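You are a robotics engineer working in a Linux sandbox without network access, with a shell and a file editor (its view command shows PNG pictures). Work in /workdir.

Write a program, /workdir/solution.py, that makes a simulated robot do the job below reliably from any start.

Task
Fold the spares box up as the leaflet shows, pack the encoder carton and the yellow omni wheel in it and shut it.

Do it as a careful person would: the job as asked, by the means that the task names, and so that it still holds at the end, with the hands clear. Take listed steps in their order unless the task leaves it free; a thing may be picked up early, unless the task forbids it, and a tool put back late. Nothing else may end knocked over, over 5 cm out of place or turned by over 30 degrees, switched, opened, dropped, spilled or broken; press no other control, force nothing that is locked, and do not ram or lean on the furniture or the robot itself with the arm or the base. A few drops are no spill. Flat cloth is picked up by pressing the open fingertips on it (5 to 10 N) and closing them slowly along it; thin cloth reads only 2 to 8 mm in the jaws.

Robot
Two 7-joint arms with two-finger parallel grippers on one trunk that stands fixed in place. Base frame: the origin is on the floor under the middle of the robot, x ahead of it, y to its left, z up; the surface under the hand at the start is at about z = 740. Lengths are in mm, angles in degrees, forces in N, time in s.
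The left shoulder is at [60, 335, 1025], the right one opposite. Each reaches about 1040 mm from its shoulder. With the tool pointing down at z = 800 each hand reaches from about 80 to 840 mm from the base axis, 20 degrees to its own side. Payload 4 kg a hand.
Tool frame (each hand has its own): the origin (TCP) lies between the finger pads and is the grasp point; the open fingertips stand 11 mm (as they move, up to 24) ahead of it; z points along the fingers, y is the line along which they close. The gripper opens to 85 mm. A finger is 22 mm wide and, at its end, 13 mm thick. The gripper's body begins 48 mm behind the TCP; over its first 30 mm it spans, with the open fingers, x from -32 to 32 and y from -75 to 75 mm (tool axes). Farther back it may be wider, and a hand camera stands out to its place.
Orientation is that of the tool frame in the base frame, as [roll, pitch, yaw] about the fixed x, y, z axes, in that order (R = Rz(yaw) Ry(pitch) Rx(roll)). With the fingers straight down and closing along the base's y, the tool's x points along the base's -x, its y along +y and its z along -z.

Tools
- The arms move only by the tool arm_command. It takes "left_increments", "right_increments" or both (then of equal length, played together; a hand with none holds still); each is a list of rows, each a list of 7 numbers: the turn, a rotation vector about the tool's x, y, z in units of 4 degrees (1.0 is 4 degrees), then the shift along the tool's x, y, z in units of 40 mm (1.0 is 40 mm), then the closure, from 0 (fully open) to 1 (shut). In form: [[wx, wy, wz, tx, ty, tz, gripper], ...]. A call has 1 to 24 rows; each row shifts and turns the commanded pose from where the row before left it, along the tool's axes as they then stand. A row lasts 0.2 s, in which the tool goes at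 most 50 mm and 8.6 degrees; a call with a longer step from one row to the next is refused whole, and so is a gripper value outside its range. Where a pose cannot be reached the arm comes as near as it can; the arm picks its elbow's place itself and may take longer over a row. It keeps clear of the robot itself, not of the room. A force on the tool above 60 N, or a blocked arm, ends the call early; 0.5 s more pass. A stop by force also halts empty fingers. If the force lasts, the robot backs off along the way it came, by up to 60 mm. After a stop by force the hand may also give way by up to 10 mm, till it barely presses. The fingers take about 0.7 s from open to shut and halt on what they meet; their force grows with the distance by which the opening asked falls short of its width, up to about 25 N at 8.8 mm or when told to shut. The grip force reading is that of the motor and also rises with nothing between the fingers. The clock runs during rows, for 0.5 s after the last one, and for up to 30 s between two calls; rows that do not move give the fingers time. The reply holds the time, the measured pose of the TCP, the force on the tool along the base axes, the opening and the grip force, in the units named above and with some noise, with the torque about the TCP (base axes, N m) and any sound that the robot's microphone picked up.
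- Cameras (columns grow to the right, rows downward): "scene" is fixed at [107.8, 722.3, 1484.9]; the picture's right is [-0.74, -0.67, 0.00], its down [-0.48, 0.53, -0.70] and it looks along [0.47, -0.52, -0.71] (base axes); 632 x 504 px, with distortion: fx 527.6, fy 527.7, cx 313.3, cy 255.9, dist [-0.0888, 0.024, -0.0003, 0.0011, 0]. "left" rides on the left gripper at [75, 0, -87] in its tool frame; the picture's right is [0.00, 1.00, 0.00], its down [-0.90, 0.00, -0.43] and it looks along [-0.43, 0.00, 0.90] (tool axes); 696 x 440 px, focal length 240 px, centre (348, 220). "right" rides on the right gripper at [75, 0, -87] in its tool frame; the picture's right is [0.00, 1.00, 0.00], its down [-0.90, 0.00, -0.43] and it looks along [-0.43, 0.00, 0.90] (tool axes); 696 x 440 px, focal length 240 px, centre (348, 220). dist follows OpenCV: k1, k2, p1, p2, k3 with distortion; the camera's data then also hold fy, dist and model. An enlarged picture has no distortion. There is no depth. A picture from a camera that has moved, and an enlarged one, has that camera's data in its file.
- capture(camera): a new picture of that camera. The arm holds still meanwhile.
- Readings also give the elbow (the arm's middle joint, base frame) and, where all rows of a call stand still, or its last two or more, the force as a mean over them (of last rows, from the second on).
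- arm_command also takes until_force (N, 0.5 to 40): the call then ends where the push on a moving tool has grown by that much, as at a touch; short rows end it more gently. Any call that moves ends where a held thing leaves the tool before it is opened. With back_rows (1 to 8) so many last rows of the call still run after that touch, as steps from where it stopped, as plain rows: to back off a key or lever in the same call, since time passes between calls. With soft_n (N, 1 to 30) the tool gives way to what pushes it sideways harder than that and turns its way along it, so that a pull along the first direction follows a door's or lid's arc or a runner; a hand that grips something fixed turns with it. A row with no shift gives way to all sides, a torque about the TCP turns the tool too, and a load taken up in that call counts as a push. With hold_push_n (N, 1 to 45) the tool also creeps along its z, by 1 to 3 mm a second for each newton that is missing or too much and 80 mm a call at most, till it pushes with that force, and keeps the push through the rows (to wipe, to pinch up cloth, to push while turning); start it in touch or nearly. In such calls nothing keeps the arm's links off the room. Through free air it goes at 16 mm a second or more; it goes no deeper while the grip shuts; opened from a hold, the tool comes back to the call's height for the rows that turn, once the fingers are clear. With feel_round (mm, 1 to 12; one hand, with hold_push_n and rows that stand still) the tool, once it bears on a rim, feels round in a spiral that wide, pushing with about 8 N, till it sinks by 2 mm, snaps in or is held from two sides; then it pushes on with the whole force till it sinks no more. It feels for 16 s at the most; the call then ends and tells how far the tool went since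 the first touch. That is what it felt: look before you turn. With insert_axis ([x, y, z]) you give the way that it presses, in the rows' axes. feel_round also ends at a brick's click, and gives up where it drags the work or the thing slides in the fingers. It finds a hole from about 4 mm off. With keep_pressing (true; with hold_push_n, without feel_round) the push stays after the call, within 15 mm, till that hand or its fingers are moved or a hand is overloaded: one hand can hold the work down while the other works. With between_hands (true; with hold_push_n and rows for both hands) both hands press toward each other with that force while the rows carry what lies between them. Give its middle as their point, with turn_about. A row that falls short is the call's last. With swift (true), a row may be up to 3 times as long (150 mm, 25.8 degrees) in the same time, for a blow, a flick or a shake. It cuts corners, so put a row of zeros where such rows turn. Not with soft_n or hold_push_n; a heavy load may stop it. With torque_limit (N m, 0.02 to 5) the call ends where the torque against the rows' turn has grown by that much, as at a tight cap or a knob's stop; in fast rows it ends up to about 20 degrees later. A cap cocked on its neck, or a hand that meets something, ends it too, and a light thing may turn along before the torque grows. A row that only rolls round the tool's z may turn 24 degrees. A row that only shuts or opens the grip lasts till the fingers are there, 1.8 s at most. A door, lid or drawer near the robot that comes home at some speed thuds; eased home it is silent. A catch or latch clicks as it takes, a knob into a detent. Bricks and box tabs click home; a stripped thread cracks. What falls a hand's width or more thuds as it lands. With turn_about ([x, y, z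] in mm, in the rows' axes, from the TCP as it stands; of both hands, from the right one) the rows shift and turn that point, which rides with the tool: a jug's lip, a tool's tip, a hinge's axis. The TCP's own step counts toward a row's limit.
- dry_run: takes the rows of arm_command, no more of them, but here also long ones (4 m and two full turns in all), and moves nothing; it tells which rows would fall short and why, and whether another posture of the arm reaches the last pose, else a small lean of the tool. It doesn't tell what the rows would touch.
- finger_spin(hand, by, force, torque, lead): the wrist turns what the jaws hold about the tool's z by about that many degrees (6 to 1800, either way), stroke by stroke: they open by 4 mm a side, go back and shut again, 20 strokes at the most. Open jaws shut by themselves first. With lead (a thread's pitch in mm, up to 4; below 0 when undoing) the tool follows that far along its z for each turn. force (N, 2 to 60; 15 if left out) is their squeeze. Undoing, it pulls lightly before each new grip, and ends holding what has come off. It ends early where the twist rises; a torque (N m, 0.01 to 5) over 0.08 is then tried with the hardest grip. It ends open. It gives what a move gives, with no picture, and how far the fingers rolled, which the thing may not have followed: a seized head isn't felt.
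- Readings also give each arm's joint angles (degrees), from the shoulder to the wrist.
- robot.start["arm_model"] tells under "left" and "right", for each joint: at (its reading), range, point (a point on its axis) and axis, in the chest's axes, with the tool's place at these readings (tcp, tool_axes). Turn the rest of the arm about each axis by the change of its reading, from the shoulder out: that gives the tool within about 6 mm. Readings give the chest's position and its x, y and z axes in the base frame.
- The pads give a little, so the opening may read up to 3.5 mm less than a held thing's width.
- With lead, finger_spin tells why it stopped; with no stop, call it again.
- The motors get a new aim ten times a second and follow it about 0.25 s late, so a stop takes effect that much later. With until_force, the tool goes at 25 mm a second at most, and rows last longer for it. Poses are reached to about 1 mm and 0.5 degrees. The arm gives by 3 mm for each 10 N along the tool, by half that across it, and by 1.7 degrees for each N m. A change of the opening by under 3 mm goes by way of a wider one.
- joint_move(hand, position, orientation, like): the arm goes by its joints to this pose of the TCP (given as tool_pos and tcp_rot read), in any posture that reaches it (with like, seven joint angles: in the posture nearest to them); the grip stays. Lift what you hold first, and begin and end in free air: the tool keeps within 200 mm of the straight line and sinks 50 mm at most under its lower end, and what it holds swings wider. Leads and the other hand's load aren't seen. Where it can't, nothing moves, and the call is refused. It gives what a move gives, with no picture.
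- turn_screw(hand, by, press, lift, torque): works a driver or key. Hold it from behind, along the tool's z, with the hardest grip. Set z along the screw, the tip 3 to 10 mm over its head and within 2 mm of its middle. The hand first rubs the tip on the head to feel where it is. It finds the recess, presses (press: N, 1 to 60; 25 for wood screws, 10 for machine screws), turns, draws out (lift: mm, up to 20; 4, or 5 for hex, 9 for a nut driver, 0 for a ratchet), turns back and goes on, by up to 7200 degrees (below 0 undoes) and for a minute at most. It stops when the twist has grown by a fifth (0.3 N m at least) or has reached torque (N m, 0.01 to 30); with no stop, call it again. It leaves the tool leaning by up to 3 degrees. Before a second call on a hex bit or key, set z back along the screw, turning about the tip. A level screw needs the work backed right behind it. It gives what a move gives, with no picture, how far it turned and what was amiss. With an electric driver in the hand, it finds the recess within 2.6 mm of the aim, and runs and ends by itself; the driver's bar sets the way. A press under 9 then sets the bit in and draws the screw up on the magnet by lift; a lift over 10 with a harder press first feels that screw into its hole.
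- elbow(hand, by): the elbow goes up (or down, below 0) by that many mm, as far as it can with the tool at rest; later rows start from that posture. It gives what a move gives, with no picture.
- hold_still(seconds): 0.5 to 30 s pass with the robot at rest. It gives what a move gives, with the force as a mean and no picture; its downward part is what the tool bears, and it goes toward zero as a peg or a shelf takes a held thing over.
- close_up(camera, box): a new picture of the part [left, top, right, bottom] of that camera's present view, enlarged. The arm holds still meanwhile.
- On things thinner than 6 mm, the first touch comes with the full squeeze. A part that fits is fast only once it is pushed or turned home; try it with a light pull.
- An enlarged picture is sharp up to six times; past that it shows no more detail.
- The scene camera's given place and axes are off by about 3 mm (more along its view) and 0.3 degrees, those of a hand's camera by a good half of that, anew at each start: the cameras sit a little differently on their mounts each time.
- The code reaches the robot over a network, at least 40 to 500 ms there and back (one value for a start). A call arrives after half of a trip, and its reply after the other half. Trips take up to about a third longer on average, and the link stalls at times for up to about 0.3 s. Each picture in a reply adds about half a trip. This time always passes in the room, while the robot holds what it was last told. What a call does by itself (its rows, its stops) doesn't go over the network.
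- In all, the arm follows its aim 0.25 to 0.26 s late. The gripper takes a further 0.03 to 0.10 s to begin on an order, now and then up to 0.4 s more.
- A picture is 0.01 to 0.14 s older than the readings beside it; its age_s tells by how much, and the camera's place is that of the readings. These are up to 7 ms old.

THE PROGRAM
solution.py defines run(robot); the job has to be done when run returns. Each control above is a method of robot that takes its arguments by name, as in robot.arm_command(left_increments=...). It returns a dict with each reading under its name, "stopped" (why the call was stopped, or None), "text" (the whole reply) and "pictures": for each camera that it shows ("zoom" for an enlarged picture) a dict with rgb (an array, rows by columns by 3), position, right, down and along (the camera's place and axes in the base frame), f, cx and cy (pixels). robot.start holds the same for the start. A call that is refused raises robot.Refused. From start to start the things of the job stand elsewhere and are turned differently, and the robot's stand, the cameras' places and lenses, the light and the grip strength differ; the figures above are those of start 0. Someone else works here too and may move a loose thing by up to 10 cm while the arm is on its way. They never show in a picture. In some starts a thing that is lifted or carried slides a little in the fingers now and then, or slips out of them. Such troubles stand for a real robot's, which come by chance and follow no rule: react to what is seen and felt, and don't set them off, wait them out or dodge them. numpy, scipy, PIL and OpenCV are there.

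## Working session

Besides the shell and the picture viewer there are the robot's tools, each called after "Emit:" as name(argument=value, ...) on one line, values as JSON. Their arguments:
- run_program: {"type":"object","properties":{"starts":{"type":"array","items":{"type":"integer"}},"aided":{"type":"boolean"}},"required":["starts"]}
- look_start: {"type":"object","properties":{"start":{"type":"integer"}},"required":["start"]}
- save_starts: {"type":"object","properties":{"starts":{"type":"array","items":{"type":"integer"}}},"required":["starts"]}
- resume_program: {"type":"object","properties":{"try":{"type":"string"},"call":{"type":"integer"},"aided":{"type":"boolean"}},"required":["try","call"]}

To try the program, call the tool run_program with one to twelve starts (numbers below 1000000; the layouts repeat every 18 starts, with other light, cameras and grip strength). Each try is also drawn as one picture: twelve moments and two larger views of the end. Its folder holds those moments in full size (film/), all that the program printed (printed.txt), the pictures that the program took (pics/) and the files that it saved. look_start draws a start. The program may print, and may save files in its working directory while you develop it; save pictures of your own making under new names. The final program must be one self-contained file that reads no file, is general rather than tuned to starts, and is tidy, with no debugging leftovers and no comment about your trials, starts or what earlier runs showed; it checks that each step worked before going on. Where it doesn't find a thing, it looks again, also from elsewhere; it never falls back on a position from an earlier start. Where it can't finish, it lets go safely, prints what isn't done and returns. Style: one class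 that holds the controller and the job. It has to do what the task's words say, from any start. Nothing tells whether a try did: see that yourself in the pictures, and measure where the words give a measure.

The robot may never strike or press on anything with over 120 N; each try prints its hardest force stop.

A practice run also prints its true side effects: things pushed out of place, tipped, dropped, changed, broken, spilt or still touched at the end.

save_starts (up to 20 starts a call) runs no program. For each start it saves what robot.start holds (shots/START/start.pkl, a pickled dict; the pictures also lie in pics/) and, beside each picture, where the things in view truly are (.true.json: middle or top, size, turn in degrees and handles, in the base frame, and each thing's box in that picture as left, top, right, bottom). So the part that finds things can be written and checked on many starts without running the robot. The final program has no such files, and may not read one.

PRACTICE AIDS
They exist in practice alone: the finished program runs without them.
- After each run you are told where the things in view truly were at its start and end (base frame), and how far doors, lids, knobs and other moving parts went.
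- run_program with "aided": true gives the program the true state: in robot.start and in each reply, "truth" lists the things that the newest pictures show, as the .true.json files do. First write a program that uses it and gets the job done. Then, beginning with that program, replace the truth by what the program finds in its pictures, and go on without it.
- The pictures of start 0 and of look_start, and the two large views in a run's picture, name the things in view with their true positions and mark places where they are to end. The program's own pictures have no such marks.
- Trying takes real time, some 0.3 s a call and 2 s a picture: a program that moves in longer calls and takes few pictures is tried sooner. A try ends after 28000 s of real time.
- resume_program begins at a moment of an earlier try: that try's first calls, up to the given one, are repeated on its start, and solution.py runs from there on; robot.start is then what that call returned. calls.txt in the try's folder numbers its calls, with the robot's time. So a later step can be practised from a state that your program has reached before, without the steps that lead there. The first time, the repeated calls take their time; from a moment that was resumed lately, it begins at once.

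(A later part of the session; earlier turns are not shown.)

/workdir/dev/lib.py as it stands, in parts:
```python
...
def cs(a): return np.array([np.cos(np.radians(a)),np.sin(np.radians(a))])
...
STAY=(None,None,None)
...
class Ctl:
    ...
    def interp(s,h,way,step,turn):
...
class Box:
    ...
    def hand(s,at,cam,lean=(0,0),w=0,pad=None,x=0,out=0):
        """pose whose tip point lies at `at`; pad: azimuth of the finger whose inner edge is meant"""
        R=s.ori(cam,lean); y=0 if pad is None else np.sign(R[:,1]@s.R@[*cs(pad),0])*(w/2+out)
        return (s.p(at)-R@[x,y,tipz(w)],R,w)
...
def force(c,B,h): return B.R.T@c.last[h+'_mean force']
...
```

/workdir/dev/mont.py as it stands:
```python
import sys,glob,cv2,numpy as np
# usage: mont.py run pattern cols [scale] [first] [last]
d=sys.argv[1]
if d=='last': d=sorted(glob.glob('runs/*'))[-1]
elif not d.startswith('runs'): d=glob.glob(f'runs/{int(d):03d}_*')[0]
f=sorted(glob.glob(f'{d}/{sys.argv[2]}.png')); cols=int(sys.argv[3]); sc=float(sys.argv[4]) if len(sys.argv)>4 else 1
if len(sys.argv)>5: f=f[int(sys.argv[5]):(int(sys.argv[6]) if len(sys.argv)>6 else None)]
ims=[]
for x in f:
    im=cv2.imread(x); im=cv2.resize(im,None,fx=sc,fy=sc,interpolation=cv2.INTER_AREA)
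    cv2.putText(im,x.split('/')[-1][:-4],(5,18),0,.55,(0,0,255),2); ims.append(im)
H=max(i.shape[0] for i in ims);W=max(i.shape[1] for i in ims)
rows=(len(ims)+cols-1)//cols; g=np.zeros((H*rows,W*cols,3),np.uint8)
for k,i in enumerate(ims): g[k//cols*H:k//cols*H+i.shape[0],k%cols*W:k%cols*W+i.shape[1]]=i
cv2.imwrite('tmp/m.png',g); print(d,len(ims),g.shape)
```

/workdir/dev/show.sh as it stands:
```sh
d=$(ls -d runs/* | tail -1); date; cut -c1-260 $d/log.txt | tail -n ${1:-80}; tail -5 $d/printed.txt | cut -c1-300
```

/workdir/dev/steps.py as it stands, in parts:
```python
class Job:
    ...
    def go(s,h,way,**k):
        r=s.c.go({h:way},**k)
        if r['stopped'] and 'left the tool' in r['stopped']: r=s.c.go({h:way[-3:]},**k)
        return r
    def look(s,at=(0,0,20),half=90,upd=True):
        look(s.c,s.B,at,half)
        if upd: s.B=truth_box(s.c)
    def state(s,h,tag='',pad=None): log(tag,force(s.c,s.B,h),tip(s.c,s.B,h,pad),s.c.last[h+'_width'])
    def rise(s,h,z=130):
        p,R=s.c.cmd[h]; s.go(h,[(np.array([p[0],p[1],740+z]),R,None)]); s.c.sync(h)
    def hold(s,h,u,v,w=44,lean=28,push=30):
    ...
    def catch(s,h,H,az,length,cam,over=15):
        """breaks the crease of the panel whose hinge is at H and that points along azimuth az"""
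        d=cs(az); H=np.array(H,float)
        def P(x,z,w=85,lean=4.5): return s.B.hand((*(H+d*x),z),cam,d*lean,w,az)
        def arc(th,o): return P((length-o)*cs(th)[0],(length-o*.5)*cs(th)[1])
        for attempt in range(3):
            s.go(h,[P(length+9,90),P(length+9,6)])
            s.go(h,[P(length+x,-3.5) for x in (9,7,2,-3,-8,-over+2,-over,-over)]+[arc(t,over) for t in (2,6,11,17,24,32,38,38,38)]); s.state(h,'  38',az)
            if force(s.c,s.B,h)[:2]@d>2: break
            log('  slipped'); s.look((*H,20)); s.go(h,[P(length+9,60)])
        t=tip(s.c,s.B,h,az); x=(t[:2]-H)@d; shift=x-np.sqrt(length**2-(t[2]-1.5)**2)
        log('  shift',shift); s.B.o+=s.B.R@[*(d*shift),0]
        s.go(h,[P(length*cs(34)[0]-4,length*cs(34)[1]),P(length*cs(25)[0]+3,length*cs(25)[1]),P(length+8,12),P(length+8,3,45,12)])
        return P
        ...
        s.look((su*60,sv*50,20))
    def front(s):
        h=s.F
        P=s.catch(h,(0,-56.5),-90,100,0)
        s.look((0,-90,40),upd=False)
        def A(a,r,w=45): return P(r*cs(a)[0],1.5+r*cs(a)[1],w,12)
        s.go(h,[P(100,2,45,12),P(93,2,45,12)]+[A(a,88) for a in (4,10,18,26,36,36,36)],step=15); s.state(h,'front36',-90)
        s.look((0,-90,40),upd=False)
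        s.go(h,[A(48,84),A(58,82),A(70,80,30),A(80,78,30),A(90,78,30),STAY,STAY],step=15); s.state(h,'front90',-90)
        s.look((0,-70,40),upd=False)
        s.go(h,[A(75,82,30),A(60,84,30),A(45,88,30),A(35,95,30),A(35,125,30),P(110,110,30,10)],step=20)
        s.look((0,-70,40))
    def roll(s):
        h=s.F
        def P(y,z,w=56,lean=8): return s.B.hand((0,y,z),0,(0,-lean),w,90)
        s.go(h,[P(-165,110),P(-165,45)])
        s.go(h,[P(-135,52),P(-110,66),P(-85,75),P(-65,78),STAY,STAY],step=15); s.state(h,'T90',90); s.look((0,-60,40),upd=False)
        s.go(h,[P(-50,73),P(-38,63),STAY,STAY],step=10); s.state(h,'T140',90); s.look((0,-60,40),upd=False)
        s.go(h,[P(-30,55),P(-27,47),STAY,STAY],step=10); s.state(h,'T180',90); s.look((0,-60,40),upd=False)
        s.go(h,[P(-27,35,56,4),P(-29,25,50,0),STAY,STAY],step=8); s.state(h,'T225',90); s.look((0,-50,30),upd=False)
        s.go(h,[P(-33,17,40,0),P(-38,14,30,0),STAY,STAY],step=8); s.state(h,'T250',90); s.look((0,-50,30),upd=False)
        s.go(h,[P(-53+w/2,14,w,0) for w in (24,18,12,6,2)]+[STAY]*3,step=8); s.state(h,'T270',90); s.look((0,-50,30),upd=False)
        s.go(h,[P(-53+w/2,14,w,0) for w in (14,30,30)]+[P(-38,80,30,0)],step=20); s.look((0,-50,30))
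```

```bash
cd /workdir; sh dev/show.sh; python3 dev/mont.py last 'pics/*zoom' 4 0.55 14
```

```text
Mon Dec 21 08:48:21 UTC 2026
drag [-2.5  1.5  8.6] [-1.  19.5  2.8] 85.7
dragged [-0.8  4.  11.3] [ 0.2 21.3  2.3] 85.7
    >> 23.8  [486.0, -10.0, 741.0] 177.0 0
hold [-3.2  3.8 27.5] [ 9.9 38.4  6.8] 46.6
  38 [-8.6 -1.4  1.1] [-115.4  -16.7   23.3] 86.0
  shift -7.777931073404737
    >> 37.8 RS=9 [492.0, -9.0, 741.0] 176.0 0
side36 [-6.3  0.1  0.5] [-119.3  -15.2   22.2] 46.7
top [-4.3  0.2  6.1] [-54.1 -15.2  25.2] 46.7
    >> 46.0 RBE=-12 RFE=-12 RS=140 [493.0, -9.0, 741.0] 176.0 0
    >> 48.7 RBE=-1 RFE=-1 RS=79 [493.0, -9.0, 741.0] 176.0 0
   !! 51.3 ['stopped in row 2 (right hand): the held thing left the tool; the commanded pose is now the measured one']
hold [-3.3  4.1 28.3] [-9.1 38.2  6.8] 46.6
  38 [ 8.6 -2.1  2.6] [114.  -19.   28.1] 85.7
  shift -6.237575719034574
    >> 65.1 LS=14 RBE=-1 RS=79 [489.0, -8.0, 741.0] 177.0 0
side36 [ 4.   0.2 -0.1] [114.7 -15.8  23.6] 45.8
top [5.8 0.2 3. ] [ 54.7 -15.9  26.6] 46.3
    >> 73.4 LBE=-8 LFE=-8 LS=139 RBE=-1 RS=79 [489.0, -8.0, 741.0] 177.0 0
    >> 77.0 LBE=-1 LFE=-1 LS=78 RBE=-1 RS=79 [489.0, -8.0, 741.0] 177.0 0
eartop [-0.4 -0.4  0.2] [ 52.8 -22.2   8.6] 0.0
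    >> 83.7 LBE=-1 LFE=152 LS=73 RBE=-1 RS=79 [489.0, -8.0, 741.0] 177.0 0
    >> 86.2 LBE=-1 LFE=84 LS=73 RBE=-1 RS=79 [490.0, -8.0, 741.0] 177.0 0
eartop [ 0.1 -0.4 -0. ] [-52.1 -22.4   8.7] 0.0
    >> 93.4 LBE=-1 LFE=84 LS=73 RBE=-1 RFE=152 RS=74 [490.0, -8.0, 741.0] 177.0 0
    >> 95.9 LBE=-1 LFE=84 LS=73 RBE=-1 RFE=84 RS=74 [490.0, -8.0, 741.0] 177.0 0
   !! 98.5 ['stopped in row 3 (right hand): the held thing left the tool; the commanded pose is now the measured one']
hold [-1.4 -2.7 11.1] [  0.7 -90.7   7.3] 44.5
eartop [-0.2  0.1  0.4] [50.9 22.3  8.3] 0.0
    >> 109.6 LBE=152 LFE=84 LS=73 RBE=-1 RFE=84 RS=74 [490.0, -9.0, 741.0] 177.0 0
    >> 112.1 LBE=84 LFE=84 LS=73 RBE=-1 RFE=84 RS=74 [490.0, -9.0, 741.0] 177.0 0
eartop [0.1 0.1 0.1] [-52.3  22.6   9.5] 0.0
    >> 119.4 LBE=83 LFE=84 LS=73 RBE=152 RFE=84 RS=74 [490.0, -9.0, 742.0] 177.0 0
    >> 122.1 LBE=83 LFE=84 LS=73 RBE=84 RFE=84 RS=74 [490.0, -10.0, 742.0] 177.0 0
hold [-6.3  3.7 28.4] [ 0.5 37.6  6.6] 0.0
  38 [-0.  -0.3  0.3] [   0.2 -125.2   57.2] 85.1
  slipped
    >> 137.3 IW=-1 LBE=83 LFE=84 LS=73 RBE=84 RFE=84 RS=74 WT=5 [491.0, -10.0, 741.0] 177.0 0
  38 [ 0.5 -4.2  1.9] [   0.6 -127.1   57.4] 85.1
  shift -12.359794567477593
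    >> 146.3 FW=3 IW=2 LBE=83 LFE=84 LS=73 RBE=84 RFE=84 RS=74 WT=11 [492.0, -10.0, 741.0] 177.0 0
front36 [-0.6 -1.5 -0.9] [  -0.3 -129.2   53.5] 45.8
    >> 149.4 BW=2 FW=31 IW=9 LBE=83 LFE=84 LS=73 RBE=84 RFE=84 RS=74 WT=22 [492.0, -10.0, 743.0] 177.0 2
front90 [ 0.  -1.3  0.7] [ -0.3 -58.1  80.8] 30.1
    >> 152.1 BW=2 FW=88 IW=7 LBE=83 LFE=90 LS=73 RBE=84 RFE=90 RS=74 WT=20 [493.0, -9.0, 741.0] 177.0 0
    >> 155.4 BW=2 FW=43 IW=3 LBE=83 LFE=84 LS=73 RBE=84 RFE=84 RS=74 WT=12 [493.0, -9.0, 741.0] 177.0 0
T90 [ 0.2 -1.2 -0.1] [  0.1 -66.3  78.5] 56.6
    >> 160.3 BW=2 FW=84 IW=4 LBE=83 LFE=88 LS=73 RBE=84 RFE=88 RS=74 WT=15 [493.0, -9.0, 741.0] 177.0 0
T140 [-0.2 -1.8  4.6] [  0.2 -38.5  66.3] 56.9
    >> 162.7 BW=2 FW=96 IW=13 LBE=83 LFE=111 LS=72 RBE=84 RFE=113 RS=73 WT=33 [493.0, -9.0, 741.0] 177.0 0
T180 [-0.7  0.6 12.5] [  0.4 -23.4  56.6] 59.4
    >> 164.9 BW=2 FW=98 IW=14 LBE=83 LFE=125 LS=74 RBE=84 RFE=126 RS=73 WT=51 [493.0, -9.0, 741.0] 177.0 0
T225 [1.1 1.  6.4] [  0.6 -24.3  30.8] 57.6
    >> 166.9 BW=2 FW=73 IW=13 LBE=83 LFE=102 LS=77 RBE=83 RFE=105 RS=76 WT=76 [493.0, -9.0, 741.0] 177.0 0
T250 [ 0.6 -0.7  9.5] [  1.  -29.8  22. ] 45.3
    >> 168.9 BW=2 FW=78 IW=12 LBE=83 LFE=108 LS=78 RBE=83 RFE=111 RS=77 WT=75 [493.0, -9.0, 741.0] 177.0 0
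T270 [ 0.8 -0.8  8.7] [  1.2 -30.8  21.8] 44.4
    >> 195.6 BW=2 FW=78 IW=12 LBE=82 LFE=109 LS=78 RBE=82 RFE=112 RS=76 WT=75 [493.0, -8.0, 741.0] 177.0 0
   !! 208.4 ['stopped in row 7 (left hand): the held thing left the tool; the commanded pose is now the measured one']
    >> 210.7 FW=80 IW=8 LBE=76 LFE=87 LS=79 RBE=78 RFE=87 RS=78 WT=50 [493.0, -7.0, 741.0] 178.0 0
runs/019_start15 13 (1108, 1392, 3)
```

View /workdir/tmp/m.png

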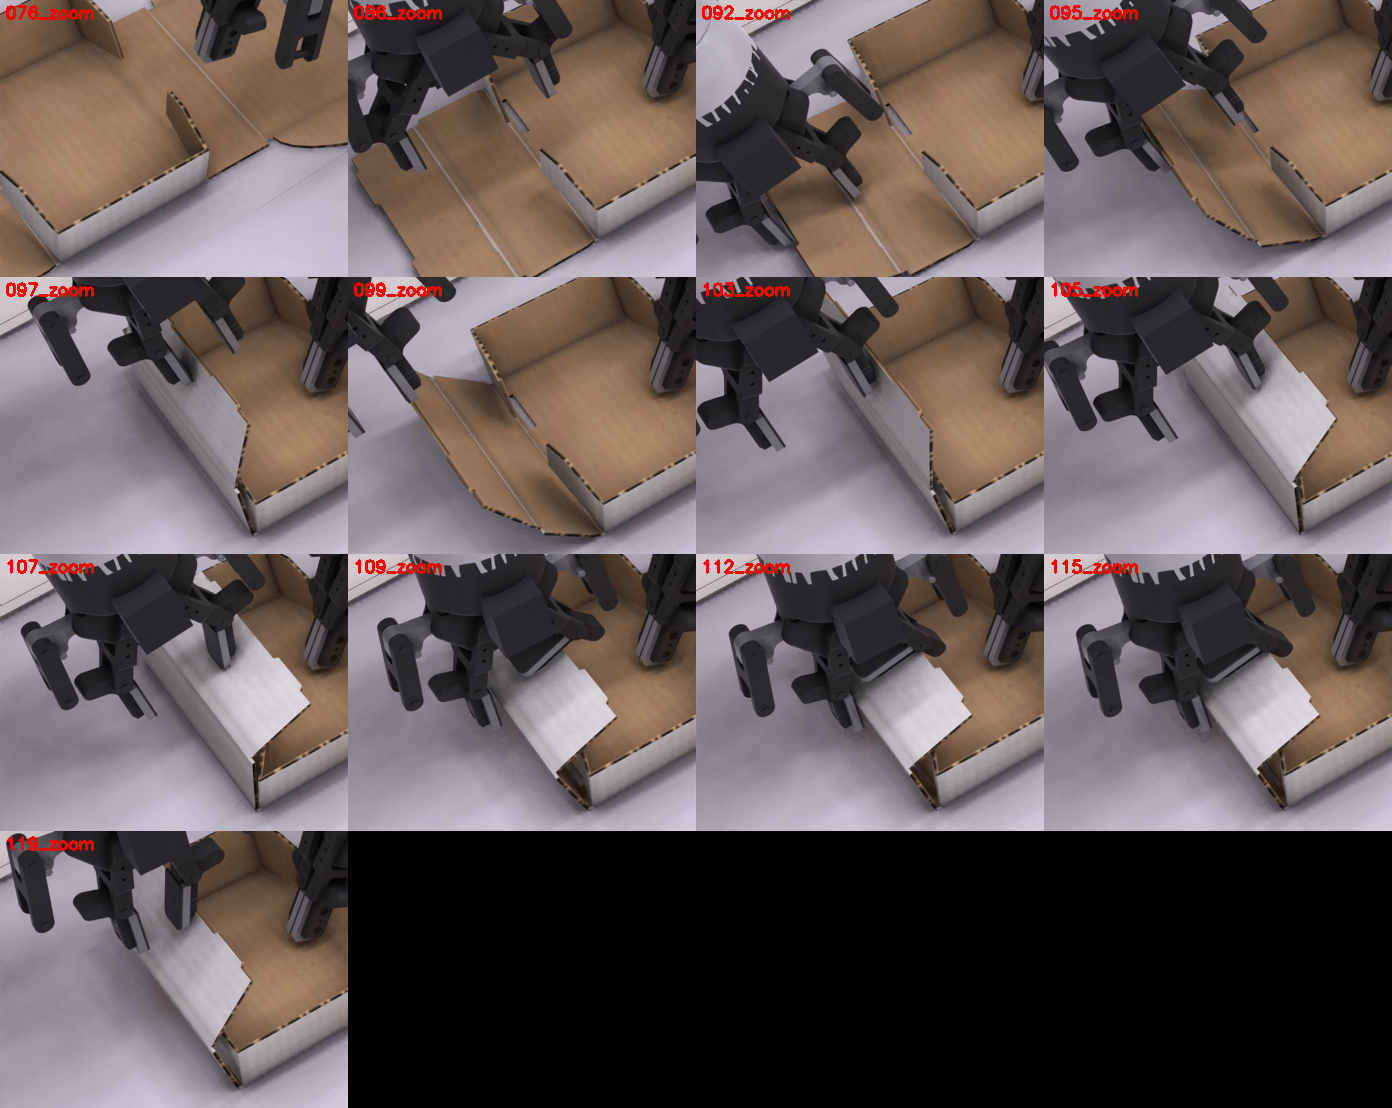

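```bash
cd /workdir; tail -42 runs/019_start15/calls.txt | tr '\n' ';'
```

```text
53 112.1 s arm_command;54 112.3 s close_up;55 114.8 s arm_command;56 119.4 s arm_command;57 119.6 s close_up;58 122.1 s arm_command;59 122.3 s close_up;60 123.5 s arm_command;61 124.5 s arm_command;62 126.0 s arm_command;63 127.8 s arm_command;64 129.2 s arm_command;65 133.1 s arm_command;66 137.3 s arm_command;67 137.5 s close_up;68 138.8 s arm_command;69 140.5 s arm_command;70 144.6 s arm_command;71 146.3 s arm_command;72 146.5 s close_up;73 149.4 s arm_command;74 149.6 s close_up;75 152.1 s arm_command;76 152.3 s close_up;77 155.4 s arm_command;78 155.6 s close_up;79 157.3 s arm_command;80 160.3 s arm_command;81 160.5 s close_up;82 162.7 s arm_command;83 163.0 s close_up;84 164.9 s arm_command;85 165.1 s close_up;86 166.9 s arm_command;87 167.3 s close_up;88 168.9 s arm_command;89 169.2 s close_up;90 195.6 s arm_command;91 195.8 s close_up;92 208.4 s arm_command;93 210.7 s arm_command;94 210.9 s close_up;
```

```bash
cd /workdir; python3 - <<'E'
s=open('dev/steps.py').read()
i=s.index('    def front(')
s=s[:i]+'''    def front(s):
        h=s.F
        s.catch(h,(0,-106),-90,50.5,0)
        def P(x,z,w=45,lean=12): return s.B.hand((0,-56.5-x,z),0,(0,-lean),w,-90)
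        s.look((0,-90,40))
        def A(a,r,w=45): return P(r*cs(a)[0],1.5+r*cs(a)[1],w,12)
        s.go(h,[P(100,2),P(93,2)]+[A(a,88) for a in (4,10,18,26,36)]+[A(48,84),A(58,82),A(70,80,30),A(80,80,30),STAY,STAY],step=15); s.state(h,'front80',-90)
        s.look((0,-70,40),upd=False)
        s.go(h,[A(65,82,30),A(45,88,30),A(35,95,30),A(35,125,30),P(110,110,30,10)],step=20)
        s.look((0,-70,40))
    def roll(s):
        h=s.F
        def P(y,z,w=60,lean=20): return s.B.hand((0,y,z),0,(0,-lean),w,90)
        def stop(tag,way,**k): s.go(h,way+[STAY]*2,step=10); s.state(h,tag,90); s.look((0,-60,35),70,upd=False)
        s.go(h,[P(-165,110),P(-165,52)])
        stop('T100',[P(-135,58),P(-110,72),P(-85,80),P(-72,80)])
        stop('T135',[P(-58,77),P(-47,71)])
        stop('T160',[P(-39,63),P(-35,57)])
        stop('T180',[P(-33,52),P(-32,48)])
        stop('T215',[P(-32,40,56,16),P(-33,32,50,12)])
        stop('T245',[P(-36,25,40,6),P(-39,21,32,2)])
        stop('T270',[P(-53+w/2,20,w,0) for w in (22,14,6,2)])
        s.go(h,[P(-53+w/2,20,w,0) for w in (14,30,30)]+[P(-38,80,30,0)],step=20); s.look((0,-50,30))
'''
open('dev/steps.py','w').write(s)
E
cat > dev/e7.py <<'E'
def run(robot):
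    j=Job(robot); c=j.c
    j.front()
    j.roll()
E
cat dev/lib.py dev/steps.py dev/e7.py > solution.py
```

```text
(no output)
```

Emit:
resume_program(try="019_start15", call=64, aided=true)

```text
start 15: the program ran to its end; ended at 194 s after 27 calls; force stops 0; side effects: pk box is still touched; pk box inner is still touched; pk box left back ear is still touched; picture: runs/020_start15/film.png
truly, at the start (base frame, mm): spares box middle [464.0, -99.0, 741.0], turned 180.0 degrees; encoder carton middle [416.0, 211.0, 749.0], turned 123.0 degrees; spares box inside top [464.0, -101.0, 743.0], turned 180.0 degrees; yellow omni wheel middle [292.0, -497.0, 748.0], turned 161.0 degrees; spares box left front ear middle [569.0, -17.0, 741.0], turned to -0.0 degrees (shut 90.0, open 0.0); spares box inner wall middle [464.0, 34.0, 741.0], turned to 0.0 degrees (shut 90.0, open 0.0); spares box wall top middle [464.0, 8.0, 741.0], turned to -0.0 degrees (shut 90.0, open 0.0); spares box front wall middle [464.0, -19.0, 741.0], turned to -0.0 degrees (shut 90.0, open 0.0); spares box left side middle [569.0, -99.0, 741.0], turned to -0.0 degrees (shut 90.0, open 0.0); leaflet middle [787.0, -97.0, 873.0], turned -88.0 degrees; spares box right front ear middle [359.0, -17.0, 741.0], turned to -0.0 degrees (shut 90.0, open 0.0); spares box left back ear middle [569.0, -179.0, 741.0], turned to 0.0 degrees (shut 90.0, open 0.0); spares box right side middle [359.0, -99.0, 741.0], turned to -0.0 degrees (shut 90.0, open 0.0); spares box back wall middle [464.0, -179.0, 741.0], turned to -0.0 degrees (shut 90.0, open 0.0); orange ball middle [456.0, -405.0, 765.0], turned 106.0 degrees; spares box right back ear middle [359.0, -179.0,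 741.0], turned to 0.0 degrees (shut 90.0, open 0.0)
truly, at the end (base frame, mm): spares box middle [490.0, -7.0, 742.0], turned 178.0 degrees; encoder carton middle [416.0, 211.0, 749.0], turned 123.0 degrees; spares box inside top [490.0, -9.0, 743.0], turned 178.0 degrees; yellow omni wheel middle [292.0, -497.0, 748.0], turned 161.0 degrees; spares box inner wall middle [492.0, 33.0, 809.0], turned to 12.4 degrees (shut 90.0, open 0.0); spares box back wall middle [487.0, -87.0, 741.0], turned to 0.1 degrees (shut 90.0, open 0.0); spares box wall top middle [492.0, 52.0, 791.0], turned to 43.3 degrees (shut 90.0, open 0.0); spares box left back ear middle [549.0, -70.0, 769.0], turned to 74.0 degrees (shut 90.0, open 0.0); spares box right back ear middle [427.0, -63.0, 769.0], turned to 79.3 degrees (shut 90.0, open 0.0); spares box front wall middle [492.0, 52.0, 765.0], turned to 84.0 degrees (shut 90.0, open 0.0); spares box left front ear middle [549.0, 45.0, 770.0], turned to 88.4 degrees (shut 90.0, open 0.0); spares box right front ear middle [435.0, 49.0, 770.0], turned to 88.4 degrees (shut 90.0, open 0.0); spares box left side middle [576.0, -10.0, 765.0], turned to 78.9 degrees (shut 90.0, open 0.0); spares box right side middle [404.0, -4.0, 765.0], turned to 78.9 degrees (shut 90.0, open 0.0); spares box lid middle [484.0, -162.0, 742.0], turned to -0.0 degrees (shut 90.0, open 0.0); spares box left lid wing middle [578.0, -168.0, 742.0], turned to 0.0 degrees (shut 90.0, open 0.0)
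truly, parts that move: spares box left front ear turns from 90 (shut) to 0 (open) degrees: -0 at the start, -9.3 to 151.9 on the way, 88.4 at the end; spares box inner wall turns from 90 (shut) to 0 (open) degrees: 0 at the start, 0 to 24.1 on the way, 12.4 at the end; spares box wall top turns from 90 (shut) to 0 (open) degrees: -0 at the start, -0 to 63.6 on the way, 43.3 at the end; spares box front wall turns from 90 (shut) to 0 (open) degrees: -0 at the start, -0.1 to 97.1 on the way, 84 at the end; spares box left side turns from 90 (shut) to 0 (open) degrees: -0 at the start, -0 to 139 on the way, 78.9 at the end; spares box right front ear turns from 90 (shut) to 0 (open) degrees: -0 at the start, -10 to 152 on the way, 88.4 at the end; spares box left back ear turns from 90 (shut) to 0 (open) degrees: 0 at the start, -9.3 to 151.7 on the way, 74 at the end; spares box right side turns from 90 (shut) to 0 (open) degrees: -0 at the start, -0 to 139.3 on the way, 78.9 at the end
```

```bash
cd /workdir; sh dev/show.sh; python3 dev/mont.py last 'pics/*zoom' 4 0.55
```

```text
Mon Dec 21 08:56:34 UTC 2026
  38 [ -0.9 -13.2   5.1] [   1.3 -144.9   28.2] 85.5
  shift -4.008458167327788
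    >> 138.3 IW=6 LBE=83 LFE=84 LS=73 RBE=83 RFE=84 RS=74 WT=2 [492.0, -9.0, 741.0] 177.0 0
front80 [-1.  -1.6  0.3] [  1.1 -71.1  79.9] 30.0
    >> 142.4 FW=72 IW=12 LBE=83 LFE=84 LS=73 RBE=83 RFE=84 RS=74 WT=10 [492.0, -9.0, 741.0] 177.0 0
    >> 145.4 FW=35 IW=7 LBE=83 LFE=83 LS=73 RBE=83 RFE=84 RS=74 WT=4 [492.0, -9.0, 741.0] 177.0 0
T100 [-0.1 -1.3  0.1] [  0.5 -73.1  80.2] 59.7
    >> 150.8 FW=80 IW=10 LBE=83 LFE=86 LS=73 RBE=83 RFE=86 RS=74 WT=8 [492.0, -8.0, 741.0] 177.0 0
T135 [-0.4 -1.8  3.1] [  1.2 -48.4  72.9] 59.9
    >> 153.1 FW=95 IW=14 LBE=83 LFE=105 LS=73 RBE=83 RFE=107 RS=74 WT=12 [492.0, -8.0, 741.0] 177.0 0
T160 [-0.2 -0.8  6.2] [  1.7 -34.4  61.3] 61.0
    >> 155.2 FW=96 IW=19 LBE=83 LFE=114 LS=73 RBE=83 RFE=114 RS=73 WT=38 [492.0, -8.0, 741.0] 177.0 0
T180 [-2.4 -2.3 15.2] [  1.6 -30.3  57.2] 62.1
    >> 157.1 FW=97 IW=20 LBE=82 LFE=121 LS=75 RBE=83 RFE=122 RS=74 WT=46 [492.0, -8.0, 741.0] 177.0 0
T215 [-3.4  8.2 28.9] [  1.7 -18.5  52.4] 57.2
    >> 159.5 FW=96 IW=24 LBE=80 LFE=124 LS=77 RBE=83 RFE=125 RS=77 WT=51 [492.0, -8.0, 741.0] 177.0 0
T245 [ 1.3  1.  12.4] [  2.7 -33.7  27.4] 40.4
    >> 161.4 FW=79 IW=23 LBE=79 LFE=104 LS=77 RBE=82 RFE=103 RS=78 WT=64 [492.0, -8.0, 741.0] 177.0 0
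T270 [ 1.8 -0.6  8.3] [  2.8 -32.1  26.6] 40.4
    >> 178.1 FW=82 IW=23 LBE=78 LFE=108 LS=78 RBE=82 RFE=108 RS=78 WT=63 [492.0, -8.0, 741.0] 178.0 0
   !! 191.3 ['stopped in row 6 (left hand): the held thing left the tool; the commanded pose is now the measured one']
    >> 193.3 FW=82 IW=12 LBE=74 LFE=88 LS=79 RBE=79 RFE=88 RS=79 WT=43 [490.0, -7.0, 741.0] 178.0 0
runs/020_start15 11 (831, 1392, 3)
```

View /workdir/tmp/m.png

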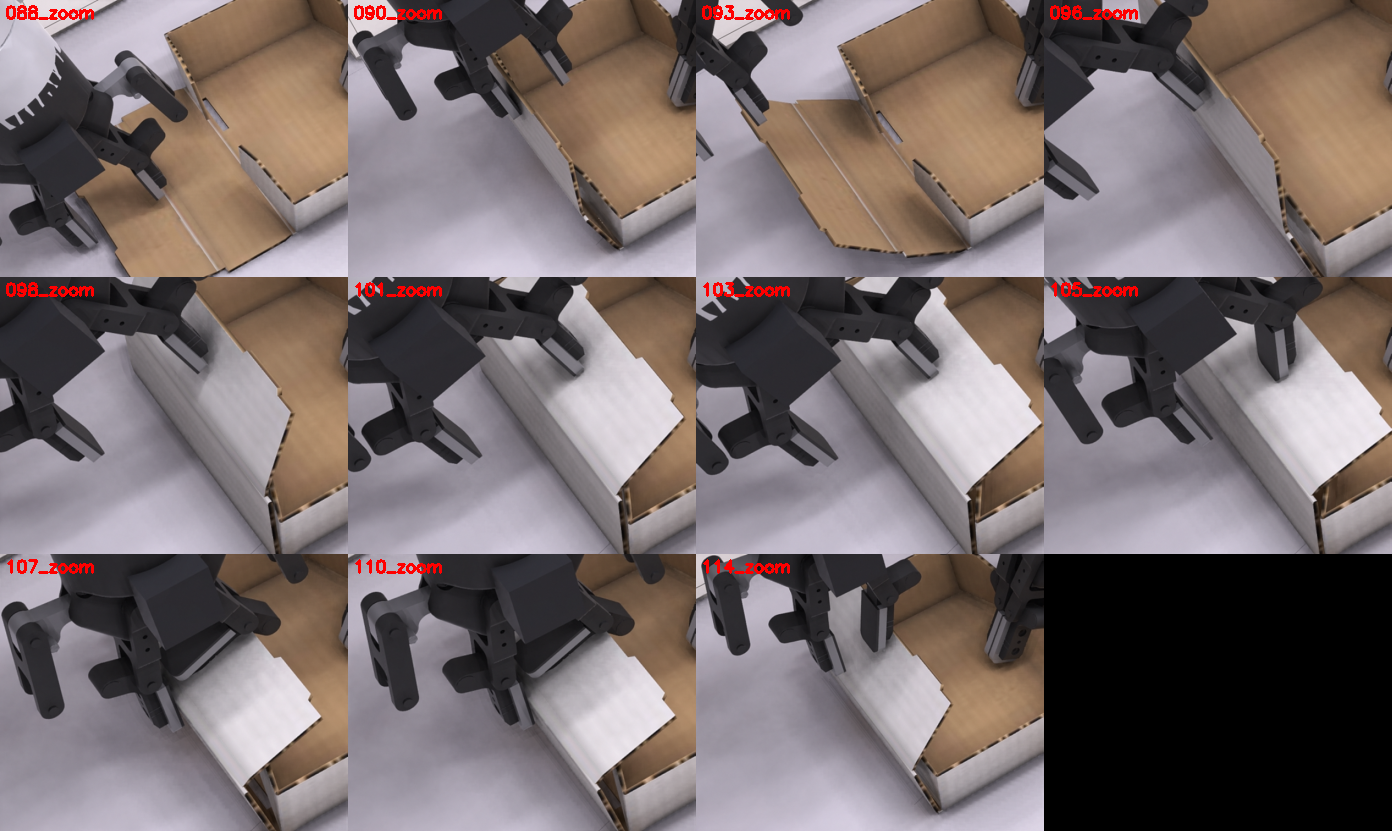

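```bash
cd /workdir; python3 - <<'E'
s=open('dev/steps.py').read()
i=s.index('    def front(')
s=s[:i]+'''    @staticmethod
    def chain(a,bc,r):
        """point on the outer face of the inner wall"""
        d=lambda t:cs(t)*[-1,1]
        return np.array([-56.5,1.5])+47*d(a)+7*d(a+.62*bc)+r*d(a+bc)+1.5*d(a+bc-90)
    def front(s):
        h=s.F
        s.catch(h,(0,-106),-90,50.5,0)
        def P(y,z,w=45,lean=12): return s.B.hand((0,y,z),0,(0,-lean),w,-90)
        def A(a,bc,w=45):
            if a+bc<78: return P(*(s.chain(a,bc,46)+9*cs(78)*[1,-1]+[1.5,0]),w)
            return P(*s.chain(a,bc,37),w)
        def stop(tag,way,**k): s.go(h,way+[STAY]*2,step=10); s.state(h,tag,-90); s.look((0,-70,35),70,upd=False)
        s.look((0,-90,40))
        stop('A50',[P(-158,2),P(-151,2),A(0,16),A(2,25),A(3,35),A(4,48)])
        stop('A95',[A(5,60),A(6,72),A(7,82),A(9,88,30)])
        stop('B130',[A(a,90,24) for a in (18,29,40)])
        stop('B160',[A(a,bc,20) for a,bc in ((50,92),(58,94),(65,96))])
        s.go(h,[A(50,85,20),A(35,65,24),A(20,40,30),P(-160,45,30),P(-165,110,30)],step=20)
        s.look((0,-70,40))
    def roll(s):
        h=s.F
        def P(y,z,w=60,lean=15): return s.B.hand((0,y,z),0,(0,-lean),w,90)
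        def A(a,bc,w=60,lean=15,r=36):
            T=a+bc; back=np.interp(T,[110,135,170],[13,7,0]); up=np.interp(T,[110,135,170],[7,1,0])
            q=s.chain(a,bc,r)-back*cs(lean)-up*cs(lean+90)
            return P(*q,w,lean)
        def stop(tag,way,**k): s.go(h,way+[STAY]*2,step=10); s.state(h,tag,90); s.look((0,-60,35),70,upd=False)
        s.go(h,[P(-150,110),P(-150,45)])
        stop('T135',[A(30,55),A(40,65),A(48,75),A(54,83)])
        stop('T165',[A(62,90),A(69,97)])
        stop('T190',[A(74,105),A(77,114,58)])
        stop('T215',[A(80,124,54,13,33),A(82,134,50,10,31)])
        stop('T245',[A(84,148,42,6,30),A(86,160,32,2,30)])
        if abs(force(s.c,s.B,h)[2])>9: return
        stop('T270',[P(-53+w/2,20,w,0) for w in (22,14,6,2)])
        s.go(h,[P(-53+w/2,20,w,0) for w in (14,30,30)]+[P(-38,80,30,0)],step=20); s.look((0,-50,30))
'''
s=s.replace("(2,6,11,17,24,32,38,38,38)","(2,6,11,17,24,32,40,40,40)")
open('dev/steps.py','w').write(s)
E
cat dev/lib.py dev/steps.py dev/e7.py > solution.py
```

```text
(no output)
```

Emit:
resume_program(try="019_start15", call=64, aided=true)

```text
start 15: the program ran to its end; ended at 201 s after 31 calls; force stops 0; side effects: pk box is still touched; pk box inner is still touched; picture: runs/021_start15/film.png
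truly, at the start (base frame, mm): spares box middle [464.0, -99.0, 741.0], turned 180.0 degrees; encoder carton middle [416.0, 211.0, 749.0], turned 123.0 degrees; spares box inside top [464.0, -101.0, 743.0], turned 180.0 degrees; yellow omni wheel middle [292.0, -497.0, 748.0], turned 161.0 degrees; spares box left front ear middle [569.0, -17.0, 741.0], turned to -0.0 degrees (shut 90.0, open 0.0); spares box inner wall middle [464.0, 34.0, 741.0], turned to 0.0 degrees (shut 90.0, open 0.0); spares box wall top middle [464.0, 8.0, 741.0], turned to -0.0 degrees (shut 90.0, open 0.0); spares box front wall middle [464.0, -19.0, 741.0], turned to -0.0 degrees (shut 90.0, open 0.0); spares box left side middle [569.0, -99.0, 741.0], turned to -0.0 degrees (shut 90.0, open 0.0); leaflet middle [787.0, -97.0, 873.0], turned -88.0 degrees; spares box right front ear middle [359.0, -17.0, 741.0], turned to -0.0 degrees (shut 90.0, open 0.0); spares box left back ear middle [569.0, -179.0, 741.0], turned to 0.0 degrees (shut 90.0, open 0.0); spares box right side middle [359.0, -99.0, 741.0], turned to -0.0 degrees (shut 90.0, open 0.0); spares box back wall middle [464.0, -179.0, 741.0], turned to -0.0 degrees (shut 90.0, open 0.0); orange ball middle [456.0, -405.0, 765.0], turned 106.0 degrees; spares box right back ear middle [359.0, -179.0, 741.0], turned to 0.0 degrees (shut 90.0, open 0.0)
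truly, at the end (base frame, mm): spares box middle [490.0, -7.0, 741.0], turned 178.0 degrees; encoder carton middle [416.0, 211.0, 749.0], turned 123.0 degrees; spares box inside top [490.0, -9.0, 743.0], turned 178.0 degrees; yellow omni wheel middle [292.0, -497.0, 748.0], turned 161.0 degrees; spares box inner wall middle [491.0, 34.0, 807.0], turned to 21.7 degrees (shut 90.0, open 0.0); spares box back wall middle [487.0, -88.0, 741.0], turned to 0.0 degrees (shut 90.0, open 0.0); spares box wall top middle [492.0, 55.0, 791.0], turned to 43.0 degrees (shut 90.0, open 0.0); spares box left back ear middle [549.0, -70.0, 769.0], turned to 73.7 degrees (shut 90.0, open 0.0); spares box right back ear middle [427.0, -63.0, 770.0], turned to 79.5 degrees (shut 90.0, open 0.0); spares box front wall middle [492.0, 53.0, 765.0], turned to 81.0 degrees (shut 90.0, open 0.0); spares box left front ear middle [549.0, 45.0, 770.0], turned to 87.3 degrees (shut 90.0, open 0.0); spares box right front ear middle [434.0, 49.0, 770.0], turned to 87.4 degrees (shut 90.0, open 0.0); spares box left side middle [576.0, -10.0, 765.0], turned to 78.8 degrees (shut 90.0, open 0.0); spares box right side middle [404.0, -5.0, 765.0], turned to 78.9 degrees (shut 90.0, open 0.0); spares box lid middle [484.0, -163.0, 742.0], turned to -0.0 degrees (shut 90.0, open 0.0); spares box left lid wing middle [578.0, -168.0, 742.0], turned to 0.0 degrees (shut 90.0, open 0.0)
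truly, parts that move: spares box left front ear turns from 90 (shut) to 0 (open) degrees: -0 at the start, -0 to 112.3 on the way, 87.3 at the end; spares box inner wall turns from 90 (shut) to 0 (open) degrees: 0 at the start, 0 to 34.6 on the way, 21.7 at the end; spares box wall top turns from 90 (shut) to 0 (open) degrees: -0 at the start, -0 to 60.9 on the way, 43 at the end; spares box front wall turns from 90 (shut) to 0 (open) degrees: -0 at the start, -0.1 to 93.9 on the way, 81 at the end; spares box left side turns from 90 (shut) to 0 (open) degrees: -0 at the start, -0 to 78.8 on the way, 78.8 at the end; spares box right front ear turns from 90 (shut) to 0 (open) degrees: -0 at the start, -0 to 110.3 on the way, 87.4 at the end; spares box left back ear turns from 90 (shut) to 0 (open) degrees: 0 at the start, 0 to 83 on the way, 73.7 at the end; spares box right side turns from 90 (shut) to 0 (open) degrees: -0 at the start, -0 to 79.1 on the way, 78.9 at the end
```

```bash
cd /workdir; sh dev/show.sh; python3 dev/mont.py last 'pics/*zoom' 4 0.55
```

```text
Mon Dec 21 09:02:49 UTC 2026
  38 [ -0.7 -13.    5.6] [   1.2 -143.7   29.7] 85.5
  shift -4.140192555882209
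    >> 138.2 IW=7 LBE=83 LFE=84 LS=73 RBE=83 RFE=84 RS=74 WT=2 [491.0, -9.0, 741.0] 177.0 0
A50 [-1.4 -6.   1.4] [   0.6 -140.9   35.9] 46.4
    >> 141.6 FW=9 IW=21 LBE=83 LFE=84 LS=73 RBE=83 RFE=84 RS=74 WT=15 [492.0, -9.0, 741.0] 177.0 0
A95 [-0.9 -2.9 -0. ] [   0.8 -105.4   51.7] 30.7
    >> 144.4 FW=16 IW=23 LBE=83 LFE=83 LS=73 RBE=83 RFE=84 RS=74 WT=51 [492.0, -9.0, 741.0] 177.0 0
B130 [ 0.5 -2.2  1.5] [  1.  -70.1  68.7] 23.9
    >> 146.9 FW=47 IW=21 LBE=83 LFE=83 LS=73 RBE=83 RFE=84 RS=74 WT=56 [492.0, -9.0, 741.0] 177.0 0
B160 [ 0.6 -1.3  4. ] [  1.4 -37.9  65.5] 20.2
    >> 149.3 FW=72 IW=21 LBE=83 LFE=92 LS=73 RBE=83 RFE=90 RS=74 WT=61 [492.0, -9.0, 741.0] 177.0 0
    >> 152.9 FW=26 IW=6 LBE=83 LFE=84 LS=73 RBE=83 RFE=84 RS=74 WT=24 [492.0, -8.0, 741.0] 177.0 0
T135 [-0.5 -0.9  0.5] [  1.6 -65.   70.1] 59.9
    >> 158.6 FW=71 IW=12 LBE=83 LFE=84 LS=73 RBE=83 RFE=84 RS=74 WT=42 [492.0, -8.0, 741.0] 177.0 0
T165 [ 0.4 -1.3  2.8] [  1.4 -36.5  62.4] 60.4
    >> 160.9 FW=93 IW=14 LBE=82 LFE=108 LS=75 RBE=83 RFE=106 RS=77 WT=45 [492.0, -8.0, 741.0] 177.0 0
T190 [-0.9  1.4 14.2] [  1.6 -20.6  56.9] 62.0
    >> 163.5 FW=94 IW=23 LBE=80 LFE=112 LS=78 RBE=82 RFE=110 RS=78 WT=48 [492.0, -8.0, 741.0] 177.0 0
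T215 [-0.7  4.4 15.5] [  1.5 -26.8  38.5] 57.2
    >> 165.4 FW=64 IW=35 LBE=78 LFE=82 LS=78 RBE=82 RFE=84 RS=79 WT=58 [492.0, -8.0, 741.0] 177.0 0
T245 [ 0.1 -0.4  7.9] [  1.4 -34.5  26.7] 41.8
    >> 167.3 FW=75 IW=32 LBE=78 LFE=94 LS=78 RBE=82 RFE=92 RS=78 WT=57 [492.0, -8.0, 741.0] 177.0 0
T270 [-0.2 -0.5  7.9] [  1.7 -32.7  26. ] 41.1
    >> 184.0 FW=79 IW=31 LBE=78 LFE=99 LS=78 RBE=82 RFE=97 RS=78 WT=56 [493.0, -8.0, 741.0] 178.0 0
   !! 196.7 ['stopped in row 6 (left hand): the held thing left the tool; the commanded pose is now the measured one']
    >> 200.4 FW=81 IW=22 LBE=74 LFE=87 LS=79 RBE=80 RFE=87 RS=79 WT=43 [490.0, -7.0, 741.0] 178.0 0
runs/021_start15 13 (1108, 1392, 3)
```

View /workdir/tmp/m.png

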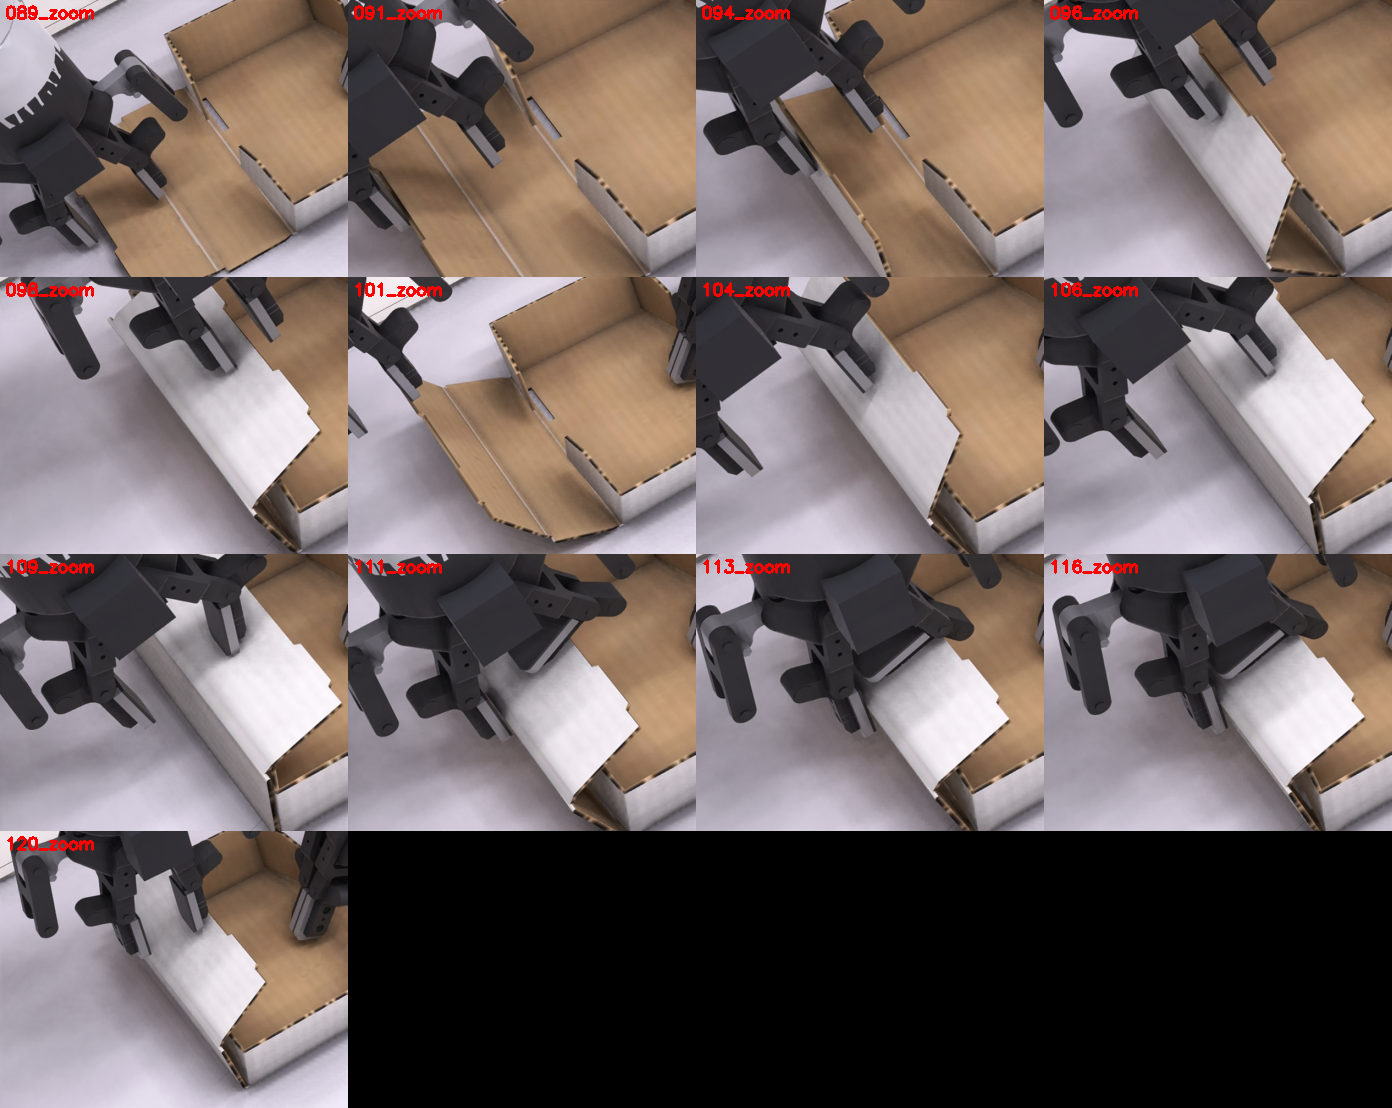

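```bash
cd /workdir; python3 - <<'E'
s=open('dev/steps.py').read()
i=s.index('    def front(')
s=s[:i]+'''    def front(s):
        h=s.F
        s.catch(h,(0,-106),-90,50.5,0)
        def P(y,z,w=45,lean=12): return s.B.hand((0,y,z),0,(0,-lean),w,-90)
        def A(a,bc,w=45,r=33):
            if a+bc<78: return P(*(s.chain(a,bc,46)+9*cs(78)*[1,-1]+[1.5,0]),w)
            return P(*s.chain(a,bc,r),w)
        def C(a,bc,lean,r=33,push=0):
            n=cs(a+bc-90)*[-1,1]; pts=np.array([(0,0),(-6.5,0),(6.5,0),(-13,7),(13,7)])@np.array([cs(lean),cs(lean+90)])
            return P(*(s.chain(a,bc,r)-n*((pts@n).min()+push)),0,lean)
        def stop(tag,way,**k): s.go(h,way+[STAY]*2,step=10); s.state(h,tag,-90); s.look((0,-60,35),70,upd=False)
        s.look((0,-90,40))
        stop('A95',[P(-158,2),P(-151,2),A(0,16),A(1,25),A(2,35),A(3,48),A(3,60),A(4,72),A(5,82,r=36),A(6,92,30,35)])
        stop('B160',[A(a,96,20) for a in (16,28,40)]+[A(52,97,14),A(62,98,8)])
        stop('T185',[C(68,104,10),C(73,112,6)])
        stop('T210',[C(77,121,3),C(80,130,0)])
        stop('T240',[C(83,143,-3),C(85,155,-5)])
        stop('T260',[C(87,166,-6),C(88,172,-6)])
        stop('T270',[C(90,180,-6),C(90,180,-6,push=4)])
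        s.go(h,[C(90,180,-6,push=-8),P(-25,80,0,0)],step=20); s.look((0,-50,30))
'''
open('dev/steps.py','w').write(s)
E
cat > dev/e7.py <<'E'
def run(robot):
    j=Job(robot); c=j.c
    j.rise(j.L,100)
    j.hold(j.L,0,51,w=0,lean=43)
    j.front()
E
cat dev/lib.py dev/steps.py dev/e7.py > solution.py
```

```text
(no output)
```

Emit:
resume_program(try="019_start15", call=64, aided=true)

```text
start 15: the program ran to its end; ended at 166 s after 26 calls; force stops 0; side effects: pk box is still touched; pk box right back ear is still touched; picture: runs/022_start15/film.png
truly, at the start (base frame, mm): spares box middle [464.0, -99.0, 741.0], turned 180.0 degrees; encoder carton middle [416.0, 211.0, 749.0], turned 123.0 degrees; spares box inside top [464.0, -101.0, 743.0], turned 180.0 degrees; yellow omni wheel middle [292.0, -497.0, 748.0], turned 161.0 degrees; spares box left front ear middle [569.0, -17.0, 741.0], turned to -0.0 degrees (shut 90.0, open 0.0); spares box inner wall middle [464.0, 34.0, 741.0], turned to 0.0 degrees (shut 90.0, open 0.0); spares box wall top middle [464.0, 8.0, 741.0], turned to -0.0 degrees (shut 90.0, open 0.0); spares box front wall middle [464.0, -19.0, 741.0], turned to -0.0 degrees (shut 90.0, open 0.0); spares box left side middle [569.0, -99.0, 741.0], turned to -0.0 degrees (shut 90.0, open 0.0); leaflet middle [787.0, -97.0, 873.0], turned -88.0 degrees; spares box right front ear middle [359.0, -17.0, 741.0], turned to -0.0 degrees (shut 90.0, open 0.0); spares box left back ear middle [569.0, -179.0, 741.0], turned to 0.0 degrees (shut 90.0, open 0.0); spares box right side middle [359.0, -99.0, 741.0], turned to -0.0 degrees (shut 90.0, open 0.0); spares box back wall middle [464.0, -179.0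, 741.0], turned to -0.0 degrees (shut 90.0, open 0.0); orange ball middle [456.0, -405.0, 765.0], turned 106.0 degrees; spares box right back ear middle [359.0, -179.0, 741.0], turned to 0.0 degrees (shut 90.0, open 0.0)
truly, at the end (base frame, mm): spares box middle [492.0, -7.0, 741.0], turned 177.0 degrees; encoder carton middle [416.0, 211.0, 749.0], turned 123.0 degrees; spares box inside top [491.0, -9.0, 743.0], turned 177.0 degrees; yellow omni wheel middle [292.0, -497.0, 748.0], turned 161.0 degrees; spares box back wall middle [488.0, -87.0, 741.0], turned to 0.0 degrees (shut 90.0, open 0.0); spares box right back ear middle [429.0, -60.0, 769.0], turned to 84.3 degrees (shut 90.0, open 0.0); spares box left back ear middle [549.0, -66.0, 770.0], turned to 83.5 degrees (shut 90.0, open 0.0); spares box inner wall middle [496.0, 74.0, 799.0], turned to 35.1 degrees (shut 90.0, open 0.0); spares box wall top middle [496.0, 85.0, 775.0], turned to 44.2 degrees (shut 90.0, open 0.0); spares box right front ear middle [437.0, 52.0, 770.0], turned to 83.7 degrees (shut 90.0, open 0.0); spares box lid middle [484.0, -162.0, 742.0], turned to -0.0 degrees (shut 90.0, open 0.0); spares box left front ear middle [552.0, 46.0, 770.0], turned to 83.5 degrees (shut 90.0, open 0.0); spares box front wall middle [495.0, 67.0, 757.0], turned to 40.3 degrees (shut 90.0, open 0.0); spares box right side middle [406.0, -3.0, 765.0], turned to 79.1 degrees (shut 90.0, open 0.0); spares box left side middle [578.0, -11.0, 765.0], turned to 78.8 degrees (shut 90.0, open 0.0); spares box right lid wing middle [390.0, -160.0, 742.0], turned to 0.0 degrees (shut 90.0, open 0.0)
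truly, parts that move: spares box left front ear turns from 90 (shut) to 0 (open) degrees: -0 at the start, -0 to 107.3 on the way, 83.5 at the end; spares box inner wall turns from 90 (shut) to 0 (open) degrees: 0 at the start, 0 to 68.5 on the way, 35.1 at the end; spares box wall top turns from 90 (shut) to 0 (open) degrees: -0 at the start, -0 to 85.3 on the way, 44.2 at the end; spares box front wall turns from 90 (shut) to 0 (open) degrees: -0 at the start, -0.1 to 74.4 on the way, 40.3 at the end; spares box left side turns from 90 (shut) to 0 (open) degrees: -0 at the start, -0 to 92.1 on the way, 78.8 at the end; spares box right front ear turns from 90 (shut) to 0 (open) degrees: -0 at the start, -0 to 104.9 on the way, 83.7 at the end; spares box left back ear turns from 90 (shut) to 0 (open) degrees: 0 at the start, 0 to 85.6 on the way, 83.5 at the end; spares box right side turns from 90 (shut) to 0 (open) degrees: -0 at the start, -0 to 92 on the way, 79.1 at the end
```

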